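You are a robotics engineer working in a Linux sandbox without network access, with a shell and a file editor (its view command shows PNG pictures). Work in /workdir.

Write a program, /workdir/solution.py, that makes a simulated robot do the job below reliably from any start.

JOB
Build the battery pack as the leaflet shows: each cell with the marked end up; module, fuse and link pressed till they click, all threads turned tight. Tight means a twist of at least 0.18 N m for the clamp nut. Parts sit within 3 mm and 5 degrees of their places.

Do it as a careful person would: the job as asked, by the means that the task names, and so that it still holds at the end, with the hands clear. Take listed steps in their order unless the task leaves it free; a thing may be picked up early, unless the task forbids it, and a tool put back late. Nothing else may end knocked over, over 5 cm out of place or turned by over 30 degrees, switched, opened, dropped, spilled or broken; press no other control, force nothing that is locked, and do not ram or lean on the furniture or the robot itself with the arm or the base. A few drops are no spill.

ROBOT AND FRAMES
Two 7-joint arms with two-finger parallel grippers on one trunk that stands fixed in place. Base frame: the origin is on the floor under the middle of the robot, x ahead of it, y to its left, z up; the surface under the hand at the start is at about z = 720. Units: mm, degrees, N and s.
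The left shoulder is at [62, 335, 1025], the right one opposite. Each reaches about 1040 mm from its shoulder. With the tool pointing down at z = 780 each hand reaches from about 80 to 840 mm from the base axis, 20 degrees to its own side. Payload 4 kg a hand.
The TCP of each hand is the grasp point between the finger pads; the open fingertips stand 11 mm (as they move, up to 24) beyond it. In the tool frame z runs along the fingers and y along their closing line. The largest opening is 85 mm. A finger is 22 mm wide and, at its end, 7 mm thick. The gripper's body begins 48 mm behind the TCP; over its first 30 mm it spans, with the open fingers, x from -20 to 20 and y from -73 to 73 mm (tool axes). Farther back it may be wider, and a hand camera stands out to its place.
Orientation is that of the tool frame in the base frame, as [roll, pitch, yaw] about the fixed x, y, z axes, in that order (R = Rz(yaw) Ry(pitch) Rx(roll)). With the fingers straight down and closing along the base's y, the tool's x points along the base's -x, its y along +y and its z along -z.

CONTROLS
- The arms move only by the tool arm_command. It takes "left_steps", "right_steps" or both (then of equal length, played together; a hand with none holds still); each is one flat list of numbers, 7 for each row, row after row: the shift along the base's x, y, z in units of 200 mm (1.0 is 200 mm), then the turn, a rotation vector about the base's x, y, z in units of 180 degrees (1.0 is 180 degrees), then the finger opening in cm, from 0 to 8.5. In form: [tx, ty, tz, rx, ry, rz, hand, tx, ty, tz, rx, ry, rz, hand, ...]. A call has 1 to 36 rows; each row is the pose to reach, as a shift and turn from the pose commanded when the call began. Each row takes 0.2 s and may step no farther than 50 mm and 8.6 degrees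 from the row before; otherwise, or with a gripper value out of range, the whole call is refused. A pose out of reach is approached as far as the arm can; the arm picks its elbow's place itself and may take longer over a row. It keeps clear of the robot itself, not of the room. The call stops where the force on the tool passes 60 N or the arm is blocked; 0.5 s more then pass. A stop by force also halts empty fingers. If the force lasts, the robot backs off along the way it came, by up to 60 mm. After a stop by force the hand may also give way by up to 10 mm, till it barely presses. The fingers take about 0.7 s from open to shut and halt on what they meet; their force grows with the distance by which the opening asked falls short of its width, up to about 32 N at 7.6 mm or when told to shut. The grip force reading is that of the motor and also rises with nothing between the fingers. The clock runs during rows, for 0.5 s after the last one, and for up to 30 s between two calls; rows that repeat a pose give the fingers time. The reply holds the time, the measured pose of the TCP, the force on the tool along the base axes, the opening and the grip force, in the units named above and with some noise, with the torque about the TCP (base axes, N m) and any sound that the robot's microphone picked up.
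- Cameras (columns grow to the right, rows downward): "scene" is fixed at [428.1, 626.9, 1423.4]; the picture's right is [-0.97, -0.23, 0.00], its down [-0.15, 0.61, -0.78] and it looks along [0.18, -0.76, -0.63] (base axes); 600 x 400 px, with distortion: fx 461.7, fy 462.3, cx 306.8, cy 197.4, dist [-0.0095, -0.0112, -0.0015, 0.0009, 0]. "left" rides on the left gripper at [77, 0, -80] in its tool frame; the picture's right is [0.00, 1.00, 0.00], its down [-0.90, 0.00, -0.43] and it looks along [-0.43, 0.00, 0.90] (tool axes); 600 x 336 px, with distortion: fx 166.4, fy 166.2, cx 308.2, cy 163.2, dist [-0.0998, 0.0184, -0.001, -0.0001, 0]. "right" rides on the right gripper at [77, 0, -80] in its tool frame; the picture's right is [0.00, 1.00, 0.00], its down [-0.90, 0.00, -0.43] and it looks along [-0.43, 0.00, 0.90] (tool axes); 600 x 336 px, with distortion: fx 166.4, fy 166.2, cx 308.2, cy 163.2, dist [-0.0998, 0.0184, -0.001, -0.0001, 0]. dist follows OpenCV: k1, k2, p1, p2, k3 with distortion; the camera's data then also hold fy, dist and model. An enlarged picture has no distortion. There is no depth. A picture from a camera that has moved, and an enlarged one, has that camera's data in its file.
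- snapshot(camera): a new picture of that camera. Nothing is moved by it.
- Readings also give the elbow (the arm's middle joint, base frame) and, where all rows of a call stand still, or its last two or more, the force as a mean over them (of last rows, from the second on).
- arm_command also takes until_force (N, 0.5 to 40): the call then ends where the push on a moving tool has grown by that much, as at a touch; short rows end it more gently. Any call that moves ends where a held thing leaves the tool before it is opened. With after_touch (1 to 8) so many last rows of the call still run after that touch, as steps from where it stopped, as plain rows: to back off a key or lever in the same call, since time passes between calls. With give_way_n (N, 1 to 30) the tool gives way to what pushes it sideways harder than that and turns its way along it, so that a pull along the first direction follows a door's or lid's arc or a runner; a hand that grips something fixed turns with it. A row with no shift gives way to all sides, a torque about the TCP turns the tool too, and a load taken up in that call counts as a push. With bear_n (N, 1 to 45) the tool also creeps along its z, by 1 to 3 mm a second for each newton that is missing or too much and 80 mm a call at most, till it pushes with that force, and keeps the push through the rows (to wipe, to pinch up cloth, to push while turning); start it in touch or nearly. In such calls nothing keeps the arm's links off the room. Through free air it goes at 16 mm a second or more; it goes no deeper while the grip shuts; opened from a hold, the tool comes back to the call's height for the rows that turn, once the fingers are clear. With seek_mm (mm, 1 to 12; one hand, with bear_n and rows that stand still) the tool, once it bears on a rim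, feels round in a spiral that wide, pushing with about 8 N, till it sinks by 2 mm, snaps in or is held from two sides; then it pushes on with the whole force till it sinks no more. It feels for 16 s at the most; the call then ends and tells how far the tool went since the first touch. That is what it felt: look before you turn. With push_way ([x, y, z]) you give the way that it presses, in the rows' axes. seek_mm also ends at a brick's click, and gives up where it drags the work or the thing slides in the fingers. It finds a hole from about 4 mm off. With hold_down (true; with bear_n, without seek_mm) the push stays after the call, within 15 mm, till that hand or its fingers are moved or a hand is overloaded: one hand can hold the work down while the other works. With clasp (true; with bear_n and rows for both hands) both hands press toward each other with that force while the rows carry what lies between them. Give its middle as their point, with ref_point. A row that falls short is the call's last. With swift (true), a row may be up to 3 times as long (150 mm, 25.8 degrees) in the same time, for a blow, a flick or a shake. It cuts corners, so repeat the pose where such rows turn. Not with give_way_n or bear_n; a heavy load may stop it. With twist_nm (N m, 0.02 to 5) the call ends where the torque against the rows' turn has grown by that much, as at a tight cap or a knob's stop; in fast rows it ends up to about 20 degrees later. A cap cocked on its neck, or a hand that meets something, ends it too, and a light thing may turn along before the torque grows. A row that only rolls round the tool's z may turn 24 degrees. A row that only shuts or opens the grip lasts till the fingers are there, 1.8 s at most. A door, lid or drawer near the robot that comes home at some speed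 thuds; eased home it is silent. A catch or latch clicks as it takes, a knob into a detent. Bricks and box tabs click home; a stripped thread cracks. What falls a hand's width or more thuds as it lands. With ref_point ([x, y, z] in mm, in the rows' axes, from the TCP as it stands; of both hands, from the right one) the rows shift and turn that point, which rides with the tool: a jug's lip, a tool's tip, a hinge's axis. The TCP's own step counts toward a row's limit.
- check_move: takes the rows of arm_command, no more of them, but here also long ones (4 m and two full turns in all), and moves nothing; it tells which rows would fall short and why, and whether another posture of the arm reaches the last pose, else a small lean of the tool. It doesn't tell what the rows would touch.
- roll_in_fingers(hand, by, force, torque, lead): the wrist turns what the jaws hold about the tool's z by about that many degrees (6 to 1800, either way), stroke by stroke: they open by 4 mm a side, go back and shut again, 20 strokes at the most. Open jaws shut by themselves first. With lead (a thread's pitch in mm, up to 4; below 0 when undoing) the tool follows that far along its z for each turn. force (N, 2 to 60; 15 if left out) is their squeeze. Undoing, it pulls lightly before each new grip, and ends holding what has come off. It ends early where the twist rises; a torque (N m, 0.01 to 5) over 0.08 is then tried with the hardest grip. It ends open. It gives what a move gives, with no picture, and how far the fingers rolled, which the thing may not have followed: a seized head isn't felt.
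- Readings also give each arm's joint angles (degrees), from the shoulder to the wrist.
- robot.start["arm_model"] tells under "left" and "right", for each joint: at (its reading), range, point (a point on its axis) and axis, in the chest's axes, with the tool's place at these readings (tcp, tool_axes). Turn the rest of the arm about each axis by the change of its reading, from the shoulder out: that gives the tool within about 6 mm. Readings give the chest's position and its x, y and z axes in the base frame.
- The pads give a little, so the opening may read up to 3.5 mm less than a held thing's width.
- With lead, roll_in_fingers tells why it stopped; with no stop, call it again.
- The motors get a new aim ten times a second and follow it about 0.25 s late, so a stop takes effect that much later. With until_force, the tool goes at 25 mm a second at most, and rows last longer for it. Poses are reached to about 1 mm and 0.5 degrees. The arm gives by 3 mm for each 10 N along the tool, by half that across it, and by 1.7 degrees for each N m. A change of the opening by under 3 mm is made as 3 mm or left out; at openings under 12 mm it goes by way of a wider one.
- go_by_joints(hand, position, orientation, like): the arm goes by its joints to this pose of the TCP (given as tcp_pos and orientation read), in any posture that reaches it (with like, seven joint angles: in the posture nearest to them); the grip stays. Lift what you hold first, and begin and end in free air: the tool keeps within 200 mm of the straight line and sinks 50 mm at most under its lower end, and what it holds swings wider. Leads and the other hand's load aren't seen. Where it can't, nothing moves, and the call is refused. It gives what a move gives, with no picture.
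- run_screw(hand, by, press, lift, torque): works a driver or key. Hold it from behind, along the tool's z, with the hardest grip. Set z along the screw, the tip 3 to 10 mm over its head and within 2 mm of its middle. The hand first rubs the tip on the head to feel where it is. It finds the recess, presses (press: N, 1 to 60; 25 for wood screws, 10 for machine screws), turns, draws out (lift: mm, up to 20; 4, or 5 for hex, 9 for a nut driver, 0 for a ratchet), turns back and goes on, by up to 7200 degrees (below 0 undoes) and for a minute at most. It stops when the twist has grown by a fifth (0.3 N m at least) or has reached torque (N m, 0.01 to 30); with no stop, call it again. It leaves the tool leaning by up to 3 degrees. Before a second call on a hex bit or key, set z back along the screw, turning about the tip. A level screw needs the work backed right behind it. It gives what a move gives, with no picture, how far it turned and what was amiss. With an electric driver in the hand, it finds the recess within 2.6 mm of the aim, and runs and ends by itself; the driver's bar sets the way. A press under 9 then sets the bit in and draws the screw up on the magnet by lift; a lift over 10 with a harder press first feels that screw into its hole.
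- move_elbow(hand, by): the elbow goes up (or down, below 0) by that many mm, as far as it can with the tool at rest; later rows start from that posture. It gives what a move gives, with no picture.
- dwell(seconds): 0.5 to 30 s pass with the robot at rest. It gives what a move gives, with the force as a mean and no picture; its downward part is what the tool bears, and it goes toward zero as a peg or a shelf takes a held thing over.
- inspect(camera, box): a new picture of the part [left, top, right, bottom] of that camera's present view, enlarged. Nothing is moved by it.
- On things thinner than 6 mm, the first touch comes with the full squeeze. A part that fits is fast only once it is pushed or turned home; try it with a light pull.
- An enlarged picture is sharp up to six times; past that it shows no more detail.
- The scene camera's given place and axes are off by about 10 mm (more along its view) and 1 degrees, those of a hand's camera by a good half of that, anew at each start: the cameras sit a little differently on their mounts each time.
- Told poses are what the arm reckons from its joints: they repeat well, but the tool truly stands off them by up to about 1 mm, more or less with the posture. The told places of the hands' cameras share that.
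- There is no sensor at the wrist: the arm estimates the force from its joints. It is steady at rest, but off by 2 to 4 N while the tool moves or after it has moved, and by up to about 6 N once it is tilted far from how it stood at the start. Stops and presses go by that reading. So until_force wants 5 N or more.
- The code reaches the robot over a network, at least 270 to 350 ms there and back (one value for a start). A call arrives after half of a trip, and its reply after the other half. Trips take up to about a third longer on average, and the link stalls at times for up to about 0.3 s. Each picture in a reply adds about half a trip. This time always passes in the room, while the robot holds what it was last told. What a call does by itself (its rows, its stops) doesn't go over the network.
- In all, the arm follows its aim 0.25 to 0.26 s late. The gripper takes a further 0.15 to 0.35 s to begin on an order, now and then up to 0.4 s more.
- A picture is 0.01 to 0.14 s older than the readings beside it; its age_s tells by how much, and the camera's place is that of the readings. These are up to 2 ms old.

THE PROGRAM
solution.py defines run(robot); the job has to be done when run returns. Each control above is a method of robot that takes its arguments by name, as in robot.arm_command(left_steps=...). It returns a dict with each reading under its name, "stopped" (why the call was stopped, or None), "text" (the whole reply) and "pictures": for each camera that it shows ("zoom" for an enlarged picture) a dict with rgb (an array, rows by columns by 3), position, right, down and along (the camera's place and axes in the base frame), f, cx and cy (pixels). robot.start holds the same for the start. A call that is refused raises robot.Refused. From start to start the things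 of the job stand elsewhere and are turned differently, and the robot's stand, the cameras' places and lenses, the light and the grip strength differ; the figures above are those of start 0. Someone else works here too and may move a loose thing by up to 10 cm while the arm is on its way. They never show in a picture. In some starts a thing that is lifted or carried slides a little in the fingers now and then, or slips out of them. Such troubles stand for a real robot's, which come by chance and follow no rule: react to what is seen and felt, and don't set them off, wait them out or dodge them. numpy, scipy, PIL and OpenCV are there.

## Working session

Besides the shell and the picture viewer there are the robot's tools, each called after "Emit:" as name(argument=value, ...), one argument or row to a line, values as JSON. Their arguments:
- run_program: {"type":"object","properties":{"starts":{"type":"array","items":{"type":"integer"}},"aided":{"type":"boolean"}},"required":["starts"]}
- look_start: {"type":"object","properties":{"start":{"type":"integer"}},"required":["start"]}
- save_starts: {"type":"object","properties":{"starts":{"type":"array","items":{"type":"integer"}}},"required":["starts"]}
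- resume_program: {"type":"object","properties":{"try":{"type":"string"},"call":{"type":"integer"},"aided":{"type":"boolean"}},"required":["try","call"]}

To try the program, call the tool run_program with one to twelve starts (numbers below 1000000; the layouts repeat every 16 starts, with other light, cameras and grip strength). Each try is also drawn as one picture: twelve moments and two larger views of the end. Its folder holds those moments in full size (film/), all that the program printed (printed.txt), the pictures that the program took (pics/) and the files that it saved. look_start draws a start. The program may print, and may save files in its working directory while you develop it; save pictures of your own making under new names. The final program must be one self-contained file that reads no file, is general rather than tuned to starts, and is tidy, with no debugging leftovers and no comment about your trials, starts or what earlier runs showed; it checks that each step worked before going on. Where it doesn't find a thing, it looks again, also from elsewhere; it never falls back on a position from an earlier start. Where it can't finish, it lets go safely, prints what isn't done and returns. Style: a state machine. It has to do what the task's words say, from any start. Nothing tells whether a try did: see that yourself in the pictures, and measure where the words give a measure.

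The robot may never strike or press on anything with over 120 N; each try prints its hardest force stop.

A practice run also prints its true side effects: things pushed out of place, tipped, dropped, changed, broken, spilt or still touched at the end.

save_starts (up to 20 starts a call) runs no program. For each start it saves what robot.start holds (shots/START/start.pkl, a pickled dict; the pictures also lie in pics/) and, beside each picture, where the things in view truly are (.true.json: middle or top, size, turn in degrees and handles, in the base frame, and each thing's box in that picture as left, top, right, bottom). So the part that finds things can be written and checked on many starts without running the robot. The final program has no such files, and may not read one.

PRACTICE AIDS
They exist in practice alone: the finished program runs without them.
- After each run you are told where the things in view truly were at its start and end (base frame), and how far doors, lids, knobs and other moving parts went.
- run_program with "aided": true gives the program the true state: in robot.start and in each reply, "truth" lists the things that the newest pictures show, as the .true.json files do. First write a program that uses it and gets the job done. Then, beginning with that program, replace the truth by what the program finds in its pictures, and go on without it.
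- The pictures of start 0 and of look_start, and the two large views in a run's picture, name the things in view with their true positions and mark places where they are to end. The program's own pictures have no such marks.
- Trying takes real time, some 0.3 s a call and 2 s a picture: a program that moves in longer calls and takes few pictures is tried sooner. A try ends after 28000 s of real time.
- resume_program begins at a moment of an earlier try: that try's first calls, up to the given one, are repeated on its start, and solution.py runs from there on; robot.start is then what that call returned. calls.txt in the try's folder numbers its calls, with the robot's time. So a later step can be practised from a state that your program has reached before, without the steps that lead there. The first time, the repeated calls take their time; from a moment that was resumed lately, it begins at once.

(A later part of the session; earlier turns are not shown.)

```bash
cd /workdir; ls; wc -l src/*; cat opt.json; nproc
```

```text
bak
pics
runs
shots
solution.py
src
start0
tools
v
   153 src/a_base.py
   179 src/b_parts.py
   106 src/c_view.py
   335 src/c_vision.py
   109 src/c_zbench.py
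   229 src/d_hand.py
   218 src/e_plan.py
   167 src/f_world.py
   529 src/g_build.py
  2025 total
026_start3: whole job done (in pieces). recover/move_back/ghosts/shunned written. Link snap 20-32N. Next: broad aided runs (starts 320+layout), look at slips.
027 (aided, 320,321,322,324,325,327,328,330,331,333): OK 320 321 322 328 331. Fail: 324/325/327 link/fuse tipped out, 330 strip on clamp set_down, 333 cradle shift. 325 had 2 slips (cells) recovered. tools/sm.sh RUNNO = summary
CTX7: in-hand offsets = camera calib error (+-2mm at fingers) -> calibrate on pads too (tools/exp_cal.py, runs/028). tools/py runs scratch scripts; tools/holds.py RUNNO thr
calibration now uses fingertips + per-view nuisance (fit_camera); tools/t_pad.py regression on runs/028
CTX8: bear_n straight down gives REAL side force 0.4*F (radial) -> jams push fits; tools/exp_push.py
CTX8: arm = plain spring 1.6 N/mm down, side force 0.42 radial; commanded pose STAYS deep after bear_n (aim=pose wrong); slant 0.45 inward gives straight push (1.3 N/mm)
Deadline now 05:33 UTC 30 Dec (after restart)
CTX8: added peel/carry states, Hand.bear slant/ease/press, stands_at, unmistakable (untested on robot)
2cat: opt.json: No such file or directory
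```

```bash
cd /workdir; cat src/g_build.py
```

```text
# ---------------------------------------------------------------- the state machine

CRUISE = TABLE + 118          # gripper and load cross the bench above this height
MOST_SETBACKS, MOST_CHOICES = 14, 60    # without a seat being done
PITCH = 1.0

# Yaw, lean, aim in front of the label, and height of the poses from which a camera is calibrated.
LABEL_STATIONS = [(0, 10, 0, 880), (45, 25, 0, 890), (70, -10, 30, 880), (110, -35, 30, 880), (165, -25, 50, 880)]
# Position, yaw and lean of the left hand's poses for looking over the bench; the right hand mirrors them.
FRONT_STATIONS = [((600, 400, 910), 0, 0), ((600, 130, 910), 0, 0), ((650, 40, 890), 0, 10)]
BACK_STATIONS = [((620, 200, 910), 130, -15), ((640, 420, 910), 170, -15)]
OUTER_STATIONS = [((620, 570, 910), 120, -10), ((610, 560, 900), 20, 5)]


class Builder:
    """Each state is a method that returns the next state; a Setback leads to the state recover."""

    def __init__(self, robot):
        self.robot = robot
        self.hands = [Hand(robot, "left"), Hand(robot, "right")]
        self.world = World(self.hands)
        self.move = self.hand = self.held = None      # the move under way, its hand, and the part's pose in that
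        self.subject = None                           # the part to be examined next
        self.examined = set()
        self.setbacks = self.choices = self.done = self.surveys = self.retries = 0

    def run(self):
        state = self.unfold
        while state:
            try:
                state = state()
            except (Setback, self.robot.Refused, ValueError, IndexError) as trouble:
                print(f"Setback in {state.__name__}: {trouble}")
                self.setbacks += 1
                state = self.recover if self.setbacks <= MOST_SETBACKS else None if state == self.finish else self.finish
        undone = [seat.name for seat in self.world.seats if not seat.done]
        print("Not done: " + ", ".join(undone) if undone else "The battery pack is built.")

    # -- looking

    def look_from(self, hand, stations):
        """Wide views from the stations, which lie a little elsewhere on each round."""
        views, wander = [], 25 * np.sin(self.surveys * np.array([2.0, 2.7, 0.0]))
        for (x, y, z), yaw, lean in stations:
            hand.travel(pointing(wander + (x, y * hand.side, z), yaw * hand.side, lean), CRUISE)
            views.append(hand.look())
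        return views

    def spot_cradle(self, hand, views):
        """Searches the views for the cradle, and goes to the likeliest places till it can read the label."""
        area = grid(spaced(480, 820, 4), spaced(-340, 340, 4))
        turns = [frame(yaw=yaw) for yaw in spaced(-45, 45, 5)]
        found = [entry for view in views for entry in search(CRADLE, [view], area, [(LABEL_HEIGHT, turns)], 2)]
        found += [(0.6, self.world.cradle.pose)] if self.world.cradle else []
        for _, pose in sorted(found, key=lambda entry: -entry[0])[:4]:
            hand.travel(hand.viewpoint(pose[:3, 3], 0, 10, 880), CRUISE)
            view = hand.look(apply(pose, LABEL_CORNERS * [2, 1.55, 1]))
            for sighting in (sight_label(view, pose @ frame(y=aside)) for aside in (0, -48, 48)):
                if unmistakable(sighting):
                    return Part(CRADLE, sighting[0])
        raise Setback("the cradle was not seen")

    def calibrate(self, hand, label_views, tip_views):
        """Finds where the hand's camera truly sits, and how much higher the arm stands than it reckons."""
        camera, pose = hand.camera, self.world.cradle.pose
        for tips in [[]] + [tip_views] * 3:
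            found = [(view, sight_label(view, pose)) for view in label_views]
            found = [(view, sighting[1]) for view, sighting in found if sighting]
            if len(found) < 3:
                raise Setback("the cradle's label could not be read")
            pose = fit_camera(camera, found, pose, tips)
            for view in label_views:
                view.refresh()
        rise = LABEL_HEIGHT - pose[2, 3]
        camera.rise += rise
        hand.aim, self.world.cradle.pose = shifted(hand.aim, UP * rise), shifted(pose, UP * rise)
        hand.calibrated = True

    def sight_cradle(self, hand, tool, load=NO_LOAD):
        """Measures the cradle's pose anew, from near this tool pose where the fingers leave the label in view."""
        near = self.world.cradle.pose.copy()
        near[2, 3] = LABEL_HEIGHT
        boxes = np.vstack([gripper_boxes(max(hand.opening, hand.width))[:11], bounds(load)])
        steps = grid(spaced(-160, 40, 40), spaced(-120, 120, 40), [0], [0], [0], spaced(-80, 80, 40))
        poses = np.array([hand.within_reach(stepped(tool, step)) for step in steps])
        marks = np.array([readable_marks(hand.camera, inv(near) @ pose, boxes) for pose in poses])
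        costs = excess(-marks, -7, 1.5) + hand.strain(poses) + norm(steps / ([120] * 5 + [25]), axis=1)
        for _ in range(2):
            vantage = poses[np.argmin(costs + hand.misgivings(poses))]
            hand.travel(vantage, CRUISE, load)
            view = hand.look(apply(near, LABEL_CORNERS))
            sighting = sight_label(view, near)
            if unmistakable(sighting) or sighting and norm(step_between(near, sighting[0])[[0, 1, 5]]) < 8:
                self.world.cradle.pose = fit_label(view, sighting[1], near)
                return
            costs += 5 * (norm(poses[:, :3, 3] - vantage[:3, 3], axis=1) < 50)
        raise Setback("the cradle is not where it was")

    def close_views(self, part):
        """Looks closely at a part from two sides."""
        hand = self.hands[bool(part.pose[1, 3] < 0)]
        self.call_up(hand, 85)
        around = part.pose[:3, 3] + grid(*[[-1, 1]] * 3) * ((130, 130, 10) if part.kind.long else (42, 42, 10))
        height, views = max(CRUISE + 30, part.pose[2, 3] + 80), []
        for yaw, lean in ((0, 15), (150, -25)):
            hand.travel(hand.viewpoint(part.pose[:3, 3], yaw * hand.side, lean, height), CRUISE)
            views.append(hand.look(around))
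        return views

    def confirm(self, part, views, guess, play, reach=2.0):
        """The pose of a loose part as these close views show it."""
        pose, score, share = fit_part(part.kind, views, guess, play, reach)
        if score + share < 0.55:
            self.world.ghosts.append(part)
            raise Setback(f"the {part.kind.name} is not where it was")
        return pose

    def check_hold(self):
        """Sees where the part sits in the fingers; it can slide and turn in the plane of the pads."""
        hand, kind = self.hand, self.move.part.kind
        if not self.holding:
            raise Setback(f"the {kind.name} has slipped out of the fingers")
        view = hand.look(apply(hand.pose @ self.held, kind.corners * ([2, 1.1, 2] if kind.long else 1.5)))
        guess, axes = view.tool @ self.held, view.tool[:3, :3]
        pose, share = fit_outline(kind, [view], guess, [0.5, 0.1, 0.5, 0.05, 0.15, 0.05], axes)
        if share < 0.6:
            slid, more = fit_outline(kind, [view], guess, [3, 0.1, 4, 0.05, 6, 0.05], axes, reach=4)
            pose = slid if more > share + 0.2 else pose
        self.held = inv(view.tool) @ pose

    def came_along(self, lower):
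        """Whether the part that lay under the one just lifted hangs on it."""
        lifted = self.hand.pose @ self.held @ inv(self.move.part.pose) @ lower.pose
        view = self.hand.look(np.vstack([lower.points, apply(lifted, lower.kind.corners)]))
        fits = [fit_part(lower.kind, [view], pose, level_play(lower.kind, pose, 2, 2)) for pose in (lower.pose, lifted)]
        return sum(fits[1][1:]) > sum(fits[0][1:])

    # -- handling

    def other(self, hand):
        return self.hands[hand is self.hands[0]]

    def park(self, hand):
        goal = pointing((400, 520 * hand.side, 1020), 30 * hand.side)
        if norm(hand.aim[:3, 3] - goal[:3, 3]) > 10:
            hand.travel(goal, CRUISE)

    def call_up(self, hand, opening):
        """Parks the other hand and sets this one's opening for its next move."""
        self.park(self.other(hand))
        hand.opening = opening

    @property
    def holding(self):
        return self.held is not None and self.hand.width > 6

    @property
    def load(self):
        """The held part's corners in the tool frame."""
        return apply(self.held, self.move.part.kind.corners)

    def above(self, tool):
        """The pose over this one at which gripper and load clear all that is on the bench."""
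        points = np.vstack([box_corners(gripper_boxes(self.hand.width)), self.load])
        return shifted(tool, UP * max(CRUISE - 6 - apply(tool, points)[:, 2].min(), 0))

    def reach_for(self, hand, tool, what, slack=1.5):
        """Lowers the open fingers round something, ready to stop at a touch."""
        if hand.feel(tool) and hand.pose[2, 3] > tool[2, 3] + slack:
            hand.shunned.append(tool)
            raise Setback(f"the fingers met something beside the {what}")

    def grasp(self, hand, grip, pose):
        """Shuts the fingers on the part that stands at this pose; they open again if it is not there."""
        off = step_between(np.eye(4), inv(pose @ grip.tool) @ hand.pose) * [1, 0, 1, 0, 1, 0]
        opening = hand.opening
        hand.set_opening(0)
        width = hand.width
        if not -4.5 < width - grip.width < 3:
            hand.set_opening(opening)
            hand.shunned.append(hand.aim)
            raise Setback(f"the fingers shut to {width:.0f} mm, not to {grip.width:.0f} mm")
        self.hand, self.held = hand, inv(grip.tool @ stepped(np.eye(4), off))

    def let_go(self, stroke):
        hand, self.held = self.hand, None
        hand.set_opening(self.move.place.grip.width + stroke)
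        hand.lift(HOVER)

    def set_fingertips(self, hold, margin=0.0):
        """Sets a hand's shut fingertips on a spot, which may be higher than supposed by the margin."""
        hand = hold.hand
        hand.opening = 0
        hand.travel(shifted(hold.tool, UP * HOVER), CRUISE)
        hand.move(shifted(hold.tool, UP * (margin + 15)), 15)
        hand.feel(shifted(hold.tool, -UP * 4), shift=2.5)
        if not -4 < hand.pose[2, 3] - hold.tool[2, 3] < margin + 4:
            hand.shunned.append(hold.tool)
            raise Setback("the fingertips did not come down where they should")

    def roll(self, hand, seat, degrees, torque):
        """Turns a nut down till the torque is reached. Returns how far the fingers rolled, and whether it was."""
        rolled = 0.0
        while degrees - rolled > 90:
            hand.use("roll_in_fingers", by=degrees - rolled, force=20, torque=torque, lead=PITCH)
            stroke = abs(hand.reply["fingers rolled"])
            rolled += stroke
            seat.pose = shifted(seat.pose, -UP * PITCH * stroke / 360)
            if hand.reply["stopped"] or stroke < 5:
                return rolled, "torque asked for" in hand.reply["text"]
        return rolled, False

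    # -- states

    def unfold(self):
        for hand in self.hands:
            hand.go_home()
        return self.survey

    def survey(self):
        """Looks over the bench with both hands, and calibrates their cameras on the first round."""
        world, views, thorough = self.world, [], self.surveys > 0
        for hand in self.hands:
            self.call_up(hand, 85)
            views += self.look_from(hand, FRONT_STATIONS)
            if not hand.calibrated:
                balance_colours(hand.camera, views[-3:])
            if hand is self.hands[0]:
                world.cradle = self.spot_cradle(hand, views[-2:])
            labels, tips = [], []
            for yaw, lean, ahead, height in LABEL_STATIONS[::2 if hand.calibrated else 1]:
                target = apply(world.cradle.pose, (-ahead, 0, 0))
                hand.travel(hand.viewpoint(target, yaw * hand.side, lean, height), CRUISE)
                views.append(hand.look())
                if not hand.calibrated:
                    labels.append(hand.look(apply(world.cradle.pose, LABEL_CORNERS * [2, 1.1, 1])))
                    tips.append(hand.look(apply(hand.pose, ROUND_FINGERTIPS)))
            if labels:
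                self.calibrate(hand, labels, tips)
            views += self.look_from(hand, BACK_STATIONS + OUTER_STATIONS * thorough)
        for view in views:
            view.refresh()
        world.take_stock(views, thorough)
        self.examined.clear()
        self.surveys += 1
        return self.choose

    def choose(self):
        world = self.world
        done = sum(seat.filled + seat.done for seat in world.seats)
        if done > self.done:
            self.done, self.setbacks, self.choices = done, 0, 0
        self.choices += 1
        seat = next((seat for seat in world.seats if not seat.done), None)
        if not seat or self.choices > MOST_CHOICES:
            return self.finish
        if seat.kind is NUT:
            seat = next((nut for nut in world.seats if nut.kind is NUT and not nut.filled), seat)
        if seat.filled:
            return self.tighten if seat.kind is NUT else self.press_home
        unseen = [part for part in world.loose if part not in self.examined and part.kind is not CELL]
        self.subject = next((part for part in unseen if part.kind is seat.kind), None)
        if not self.subject and seat.kind is NUT and world.posts_too_far():
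            self.subject = next(iter(unseen), None)
        if not self.subject:
            self.move, self.retries = seat.kind is NUT and world.cradle_move() or world.next_move(seat), 0
            self.subject = next((part for part in unseen if part is self.move.part), None)
        if self.subject:
            return self.examine
        return self.draw_cradle if self.move.part is world.cradle else self.fetch

    def examine(self):
        part = self.subject
        views = self.close_views(part)
        for view in views:
            self.world.bench.carve(view)
        part.pose = settled(part.kind, self.confirm(part, views, part.pose, resting_play(part.kind, part.pose), 4))
        self.examined.add(part)
        return self.choose

    def fetch(self):
        """Hovers over the part, measures its place once more, and picks it up."""
        pick, part = self.move.pick, self.move.part
        hand = pick.hand
        self.call_up(hand, pick.grip.width + PICK_STROKE)
        hand.travel(shifted(pick.tool, UP * HOVER), CRUISE)
        view = hand.look(np.vstack([part.points + shift for shift in grid([-14, 14], [-14, 14], [0])]))
        part.pose = self.confirm(part, [view], pick.pose, level_play(part.kind, pick.pose, 4, 6))
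        step = step_between(pick.pose, part.pose)
        if norm(step[:3]) > 5 or norm(step[3:]) > 10:
            return self.choose
        tool = part.pose @ pick.grip.tool
        hand.move(shifted(tool, UP * 45))
        self.reach_for(hand, tool, part.kind.name)
        self.grasp(hand, pick.grip, part.pose)
        hand.move(shifted(hand.aim, UP * HOVER), 10)
        return self.carry

    def carry(self):
        lower = self.world.lying_under(self.move.part)
        if lower and self.came_along(lower):
            return self.peel
        return self.hand_over if self.move.meeting else self.insert if self.move.seat else self.set_down

    def peel(self):
        """Sets two parts that cling together down again; the other hand holds the lower while this one lifts."""
        hand, holder, part = self.hand, self.other(self.hand), self.move.part
        lower, tool = self.world.lying_under(part), part.pose @ inv(self.held)
        hold = self.world.peeling_hold(holder, lower, part, tool)
        holder.shunned.append(hold.tool)
        self.examined.discard(lower)
        hand.feel(tool, force=6)
        self.set_fingertips(hold)
        holder.bear(25, 2, hold_down=True)
        stuck = hand.feel(shifted(hand.aim, UP * 25), force=30, shift=2.5)
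        hand.ease()
        holder.ease()
        holder.lift(HOVER)
        self.park(holder)
        hand.move(shifted(tool, UP * HOVER), 10)
        self.retries += 1
        if stuck or self.retries > 3:
            raise Setback(f"the {part.kind.name} does not come off the {lower.kind.name}")
        return self.carry

    def hand_over(self):
        giving, taking = self.move.meeting
        giver, taker = giving.hand, taking.hand
        giver.travel(giving.pose @ inv(self.held), CRUISE, self.load)
        self.check_hold()
        cell = giver.pose @ self.held @ inv(giving.pose) @ taking.pose
        away = cell[:3, 2] * np.sign(taking.grip.tool[2, 3])
        taker.opening = taking.grip.width + 20
        taker.travel(shifted(cell @ taking.grip.tool, away * 110), CRUISE)
        try:
            taker.move(shifted(cell @ taking.grip.tool, away * 45))
            view = taker.look(apply(cell, CELL.corners * [3, 3, 1.3]))
            cell, share = fit_outline(CELL, [view], cell, [1, 1, 1, 0.3, 0.3, 0.05], cell[:3, :3])
            if share < 0.15:
                raise Setback("the cell is not in the giving hand")
            taker.move(shifted(cell @ taking.grip.tool, away * 35))
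            if taker.feel(cell @ taking.grip.tool):
                raise Setback("the taking hand met something")
            self.grasp(taker, taking.grip, cell)
            giver.set_opening(giving.grip.width + 20)
        finally:
            idle = self.other(self.hand)
            idle.move(shifted(idle.aim, away * (110 if idle is taker else -110)), 20)
            self.park(idle)
        return self.insert

    def set_down(self):
        hand, move = self.hand, self.move
        hand.travel(self.above(move.place.tool), CRUISE, self.load)
        self.check_hold()
        tool = move.place.pose @ inv(self.held)
        hand.move(shifted(tool, UP * 40), 20)
        hand.feel(shifted(tool, -UP * 1.5), force=6)
        if hand.pose[2, 3] > tool[2, 3] + 5 and self.retries < 5:
            hand.shunned.append(move.place.tool)
            raise Setback(f"the {move.part.kind.name} came down on something")
        move.part.pose = move.place.pose
        self.let_go(PICK_STROKE)
        return self.recover if move.retreat else self.choose

    def draw_cradle(self):
        """Takes the cradle by its fuse socket and draws it over the mat."""
        move, cradle = self.move, self.world.cradle
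        hand, grip = move.pick.hand, move.pick.grip
        self.call_up(hand, grip.width + PICK_STROKE)
        self.sight_cradle(hand, shifted(move.pick.tool, UP * 130))
        tool = cradle.pose @ grip.tool
        hand.travel(shifted(tool, UP * 90), CRUISE)
        hand.move(shifted(tool, UP * 45), 20)
        self.reach_for(hand, tool, "socket", 2)
        self.grasp(hand, grip, cradle.pose)
        stuck = hand.feel(shifted(hand.aim, (move.place.pose - cradle.pose)[:3, 3] * [1, 1, 0]), force=20)
        cradle.pose = hand.pose @ self.held
        self.let_go(PICK_STROKE)
        self.sight_cradle(hand, shifted(hand.aim, UP * 70))
        if stuck:
            raise Setback("the cradle ran into something")
        return self.choose

    def insert(self):
        """Measures cradle and held part from just beside the seat, and lowers the part into it."""
        hand, cradle, seat = self.hand, self.world.cradle, self.move.seat
        self.sight_cradle(hand, self.above(cradle.pose @ self.move.within @ inv(self.held)), self.load)
        self.check_hold()
        tool, grip = cradle.pose @ self.move.within @ inv(self.held), self.move.place.grip
        if norm(step_between(self.held, inv(grip.tool))) > 4 and not self.world.has_room(self.move.part, tool, grip.width):
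            self.retries += 2
            raise Setback(f"the {seat.name} has slid too far in the fingers")

        def height():
            return hand.pose[2, 3] - tool[2, 3]

        hand.travel(hand.within_reach(self.above(tool), LONGEST_REACH), CRUISE - 8, self.load)
        hand.move(shifted(tool, UP * max(seat.entry + 12, min(height(), 55))), 20)
        hand.clicked = False
        if not hand.feel(shifted(tool, UP * (seat.entry + 2.5))):
            hand.feel(shifted(tool, -UP * 2), force=8, shift=1.5)
        if height() > seat.entry + 4 or not self.holding:
            raise Setback(f"the {seat.name} met something over its seat")
        hand.bear(9, 2 if height() > 2 else 0.6, slant=0)
        if height() > max(seat.entry - 3, (seat.entry + seat.catch) / 2):
            found = hand.bear(9, 0.4, slant=0, seek_mm=2.5 if seat.catch else 4)
            if not found and not hand.clicked:
                raise Setback(f"the {seat.name} does not find its way in")
            cradle.pose = shifted(cradle.pose, 0.8 * (hand.pose - tool)[:3, 3] * [1, 1, 0])
        hand.ease()
        if seat.catch + 2.5 < height() < seat.entry - 3:
            hand.feel(shifted(hand.aim, -UP * (height() + 1)), force=9, shift=1.5)
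        if not hand.clicked and not -3.5 < height() < seat.catch + min(2.5, seat.entry - seat.catch - 1.2):
            hand.shunned.append(tool)
            raise Setback(f"the {seat.name} stopped {height():.1f} mm over its seat")
        return self.screw_on if seat.kind is NUT else self.press if seat.catch else self.release

    def screw_on(self):
        """Runs a nut down to just above the strip; run further, it would lever up the other end."""
        self.held = None
        self.roll(self.hand, self.move.seat, 4.3 * 360, torque=0.06)
        return self.release

    def tighten(self):
        """One hand holds the cradle down while the other turns its nut tight."""
        world = self.world
        hand = next(hand for hand in self.hands if not world.nut_of(hand).fast)
        holder, seat = self.other(hand), world.nut_of(hand)
        self.call_up(hand, GRIPS[NUT][0].width + PICK_STROKE)
        turning = Planner(self.hands, NUT, world.bench.wood).places(world.pose_of(seat), hand.side)
        if not turning:
            raise Setback(f"the {seat.name} is out of reach")
        within = inv(world.cradle.pose) @ turning[0].tool
        self.sight_cradle(hand, hand.within_reach(shifted(turning[0].tool, UP * 50)))
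        tool = world.cradle.pose @ within
        hand.travel(hand.within_reach(shifted(tool, UP * 30), LONGEST_REACH), CRUISE - 8)
        self.set_fingertips(world.fingertip_hold([holder], apply(world.cradle.pose, [(-22, 106 * holder.side, 0)])))
        holder.bear(20, 1.5, hold_down=True)
        self.reach_for(hand, tool, seat.name, 2)
        rolled, seat.fast = self.roll(hand, seat, 5 * 360, torque=0.3)
        hand.lift(30)
        holder.ease()
        holder.lift(HOVER)
        if not seat.fast:
            raise Setback(f"the {seat.name} does not get tight")
        if rolled > 150:
            world.nut_of(holder).fast = False
        return self.choose

    def press(self):
        """Presses the held part into its socket; a leaning hand, which turns under load, only sets it firmly."""
        hand, seat = self.hand, self.move.seat
        hand.press((18,) if abs(self.move.place.grip.lean) > 30 else (18, 28))
        if not hand.clicked:
            self.check_hold()
            if angle((hand.pose @ self.held)[:3, 2], UP) > 7:
                raise Setback(f"the {seat.name} has turned in the fingers")
        return self.release

    def release(self):
        hand, seat, part = self.hand, self.move.seat, self.move.part
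        part.pose = hand.pose @ (inv(self.move.place.grip.tool) if self.held is None else self.held)
        self.let_go(RELEASE_STROKE if seat.kind is not NUT else PICK_STROKE)
        seat.filled, seat.fast = True, seat.catch > 0 and hand.clicked
        self.world.loose.remove(part)
        if seat.kind is not CELL and not seat.fast:
            view = hand.look(apply(part.pose, part.kind.corners * ([2, 1.1, 2] if part.kind.long else [2, 2, 1.2])))
            seat.filled = stands_at(part.kind, [view], part.pose) or stands_at(part.kind, self.close_views(part), part.pose)
        if not seat.filled:
            raise Setback(f"the {seat.name} is not in its seat")
        return self.choose

    def press_home(self):
        """Presses on the top of a part with shut fingers till it clicks, or has twice been felt to be home."""
        world = self.world
        seat = next(seat for seat in world.seats if not seat.done)
        top = seat.kind.corners[seat.kind.corners[:, 2] > seat.kind.corners[:, 2].max() - 0.05].mean(axis=0)
        hold = world.fingertip_hold(self.hands, apply(world.pose_of(seat), [top]))
        hand = hold.hand
        self.call_up(hand, 0)
        self.sight_cradle(hand, shifted(hold.tool, UP * 110))
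        hold = world.fingertip_hold([hand], apply(world.pose_of(seat), [top]))
        hand.clicked = False
        self.set_fingertips(hold, seat.entry)
        hand.press((20, 32, 45))
        seat.felt_home += hand.pose[2, 3] < hold.tool[2, 3] + 1.5
        hand.lift(HOVER)
        seat.fast = hand.clicked or seat.felt_home > 1
        if not seat.fast:
            hand.shunned.append(hold.tool)
            raise Setback(f"the {seat.name} does not click home")
        return self.choose

    def recover(self):
        """Lifts the hands clear. A part still held is tried once more or put down; then the robot looks round."""
        if not self.holding:
            self.held = None
        for hand in self.hands:
            hand.ease()
            if hand.aim[2, 3] < CRUISE + 30:
                hand.lift(CRUISE + 40 - hand.aim[2, 3])
        if self.holding:
            self.retries += 1
            receiver = self.hand is self.move.place.hand
            if self.retries < 3 and self.move.seat:
                return self.insert if receiver else self.hand_over
            move = self.world.move_back(self.move.part, self.move.place if receiver else self.move.pick)
            self.move = move or Move(self.move.part, self.move.pick, self.move.pick, 0)
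            self.move.retreat = True
            return self.set_down
        for hand in self.hands:
            hand.back_off()
        return self.unfold

    def finish(self):
        """Clears the hands; a part still held is first lowered till it stands on something."""
        if self.holding:
            self.hand.feel(shifted(self.hand.aim, UP * (TABLE - self.hand.aim[2, 3])), force=6)
            self.let_go(PICK_STROKE)
        for hand in self.hands:
            self.park(hand)
        return None


def run(robot):
    Builder(robot).run()
```

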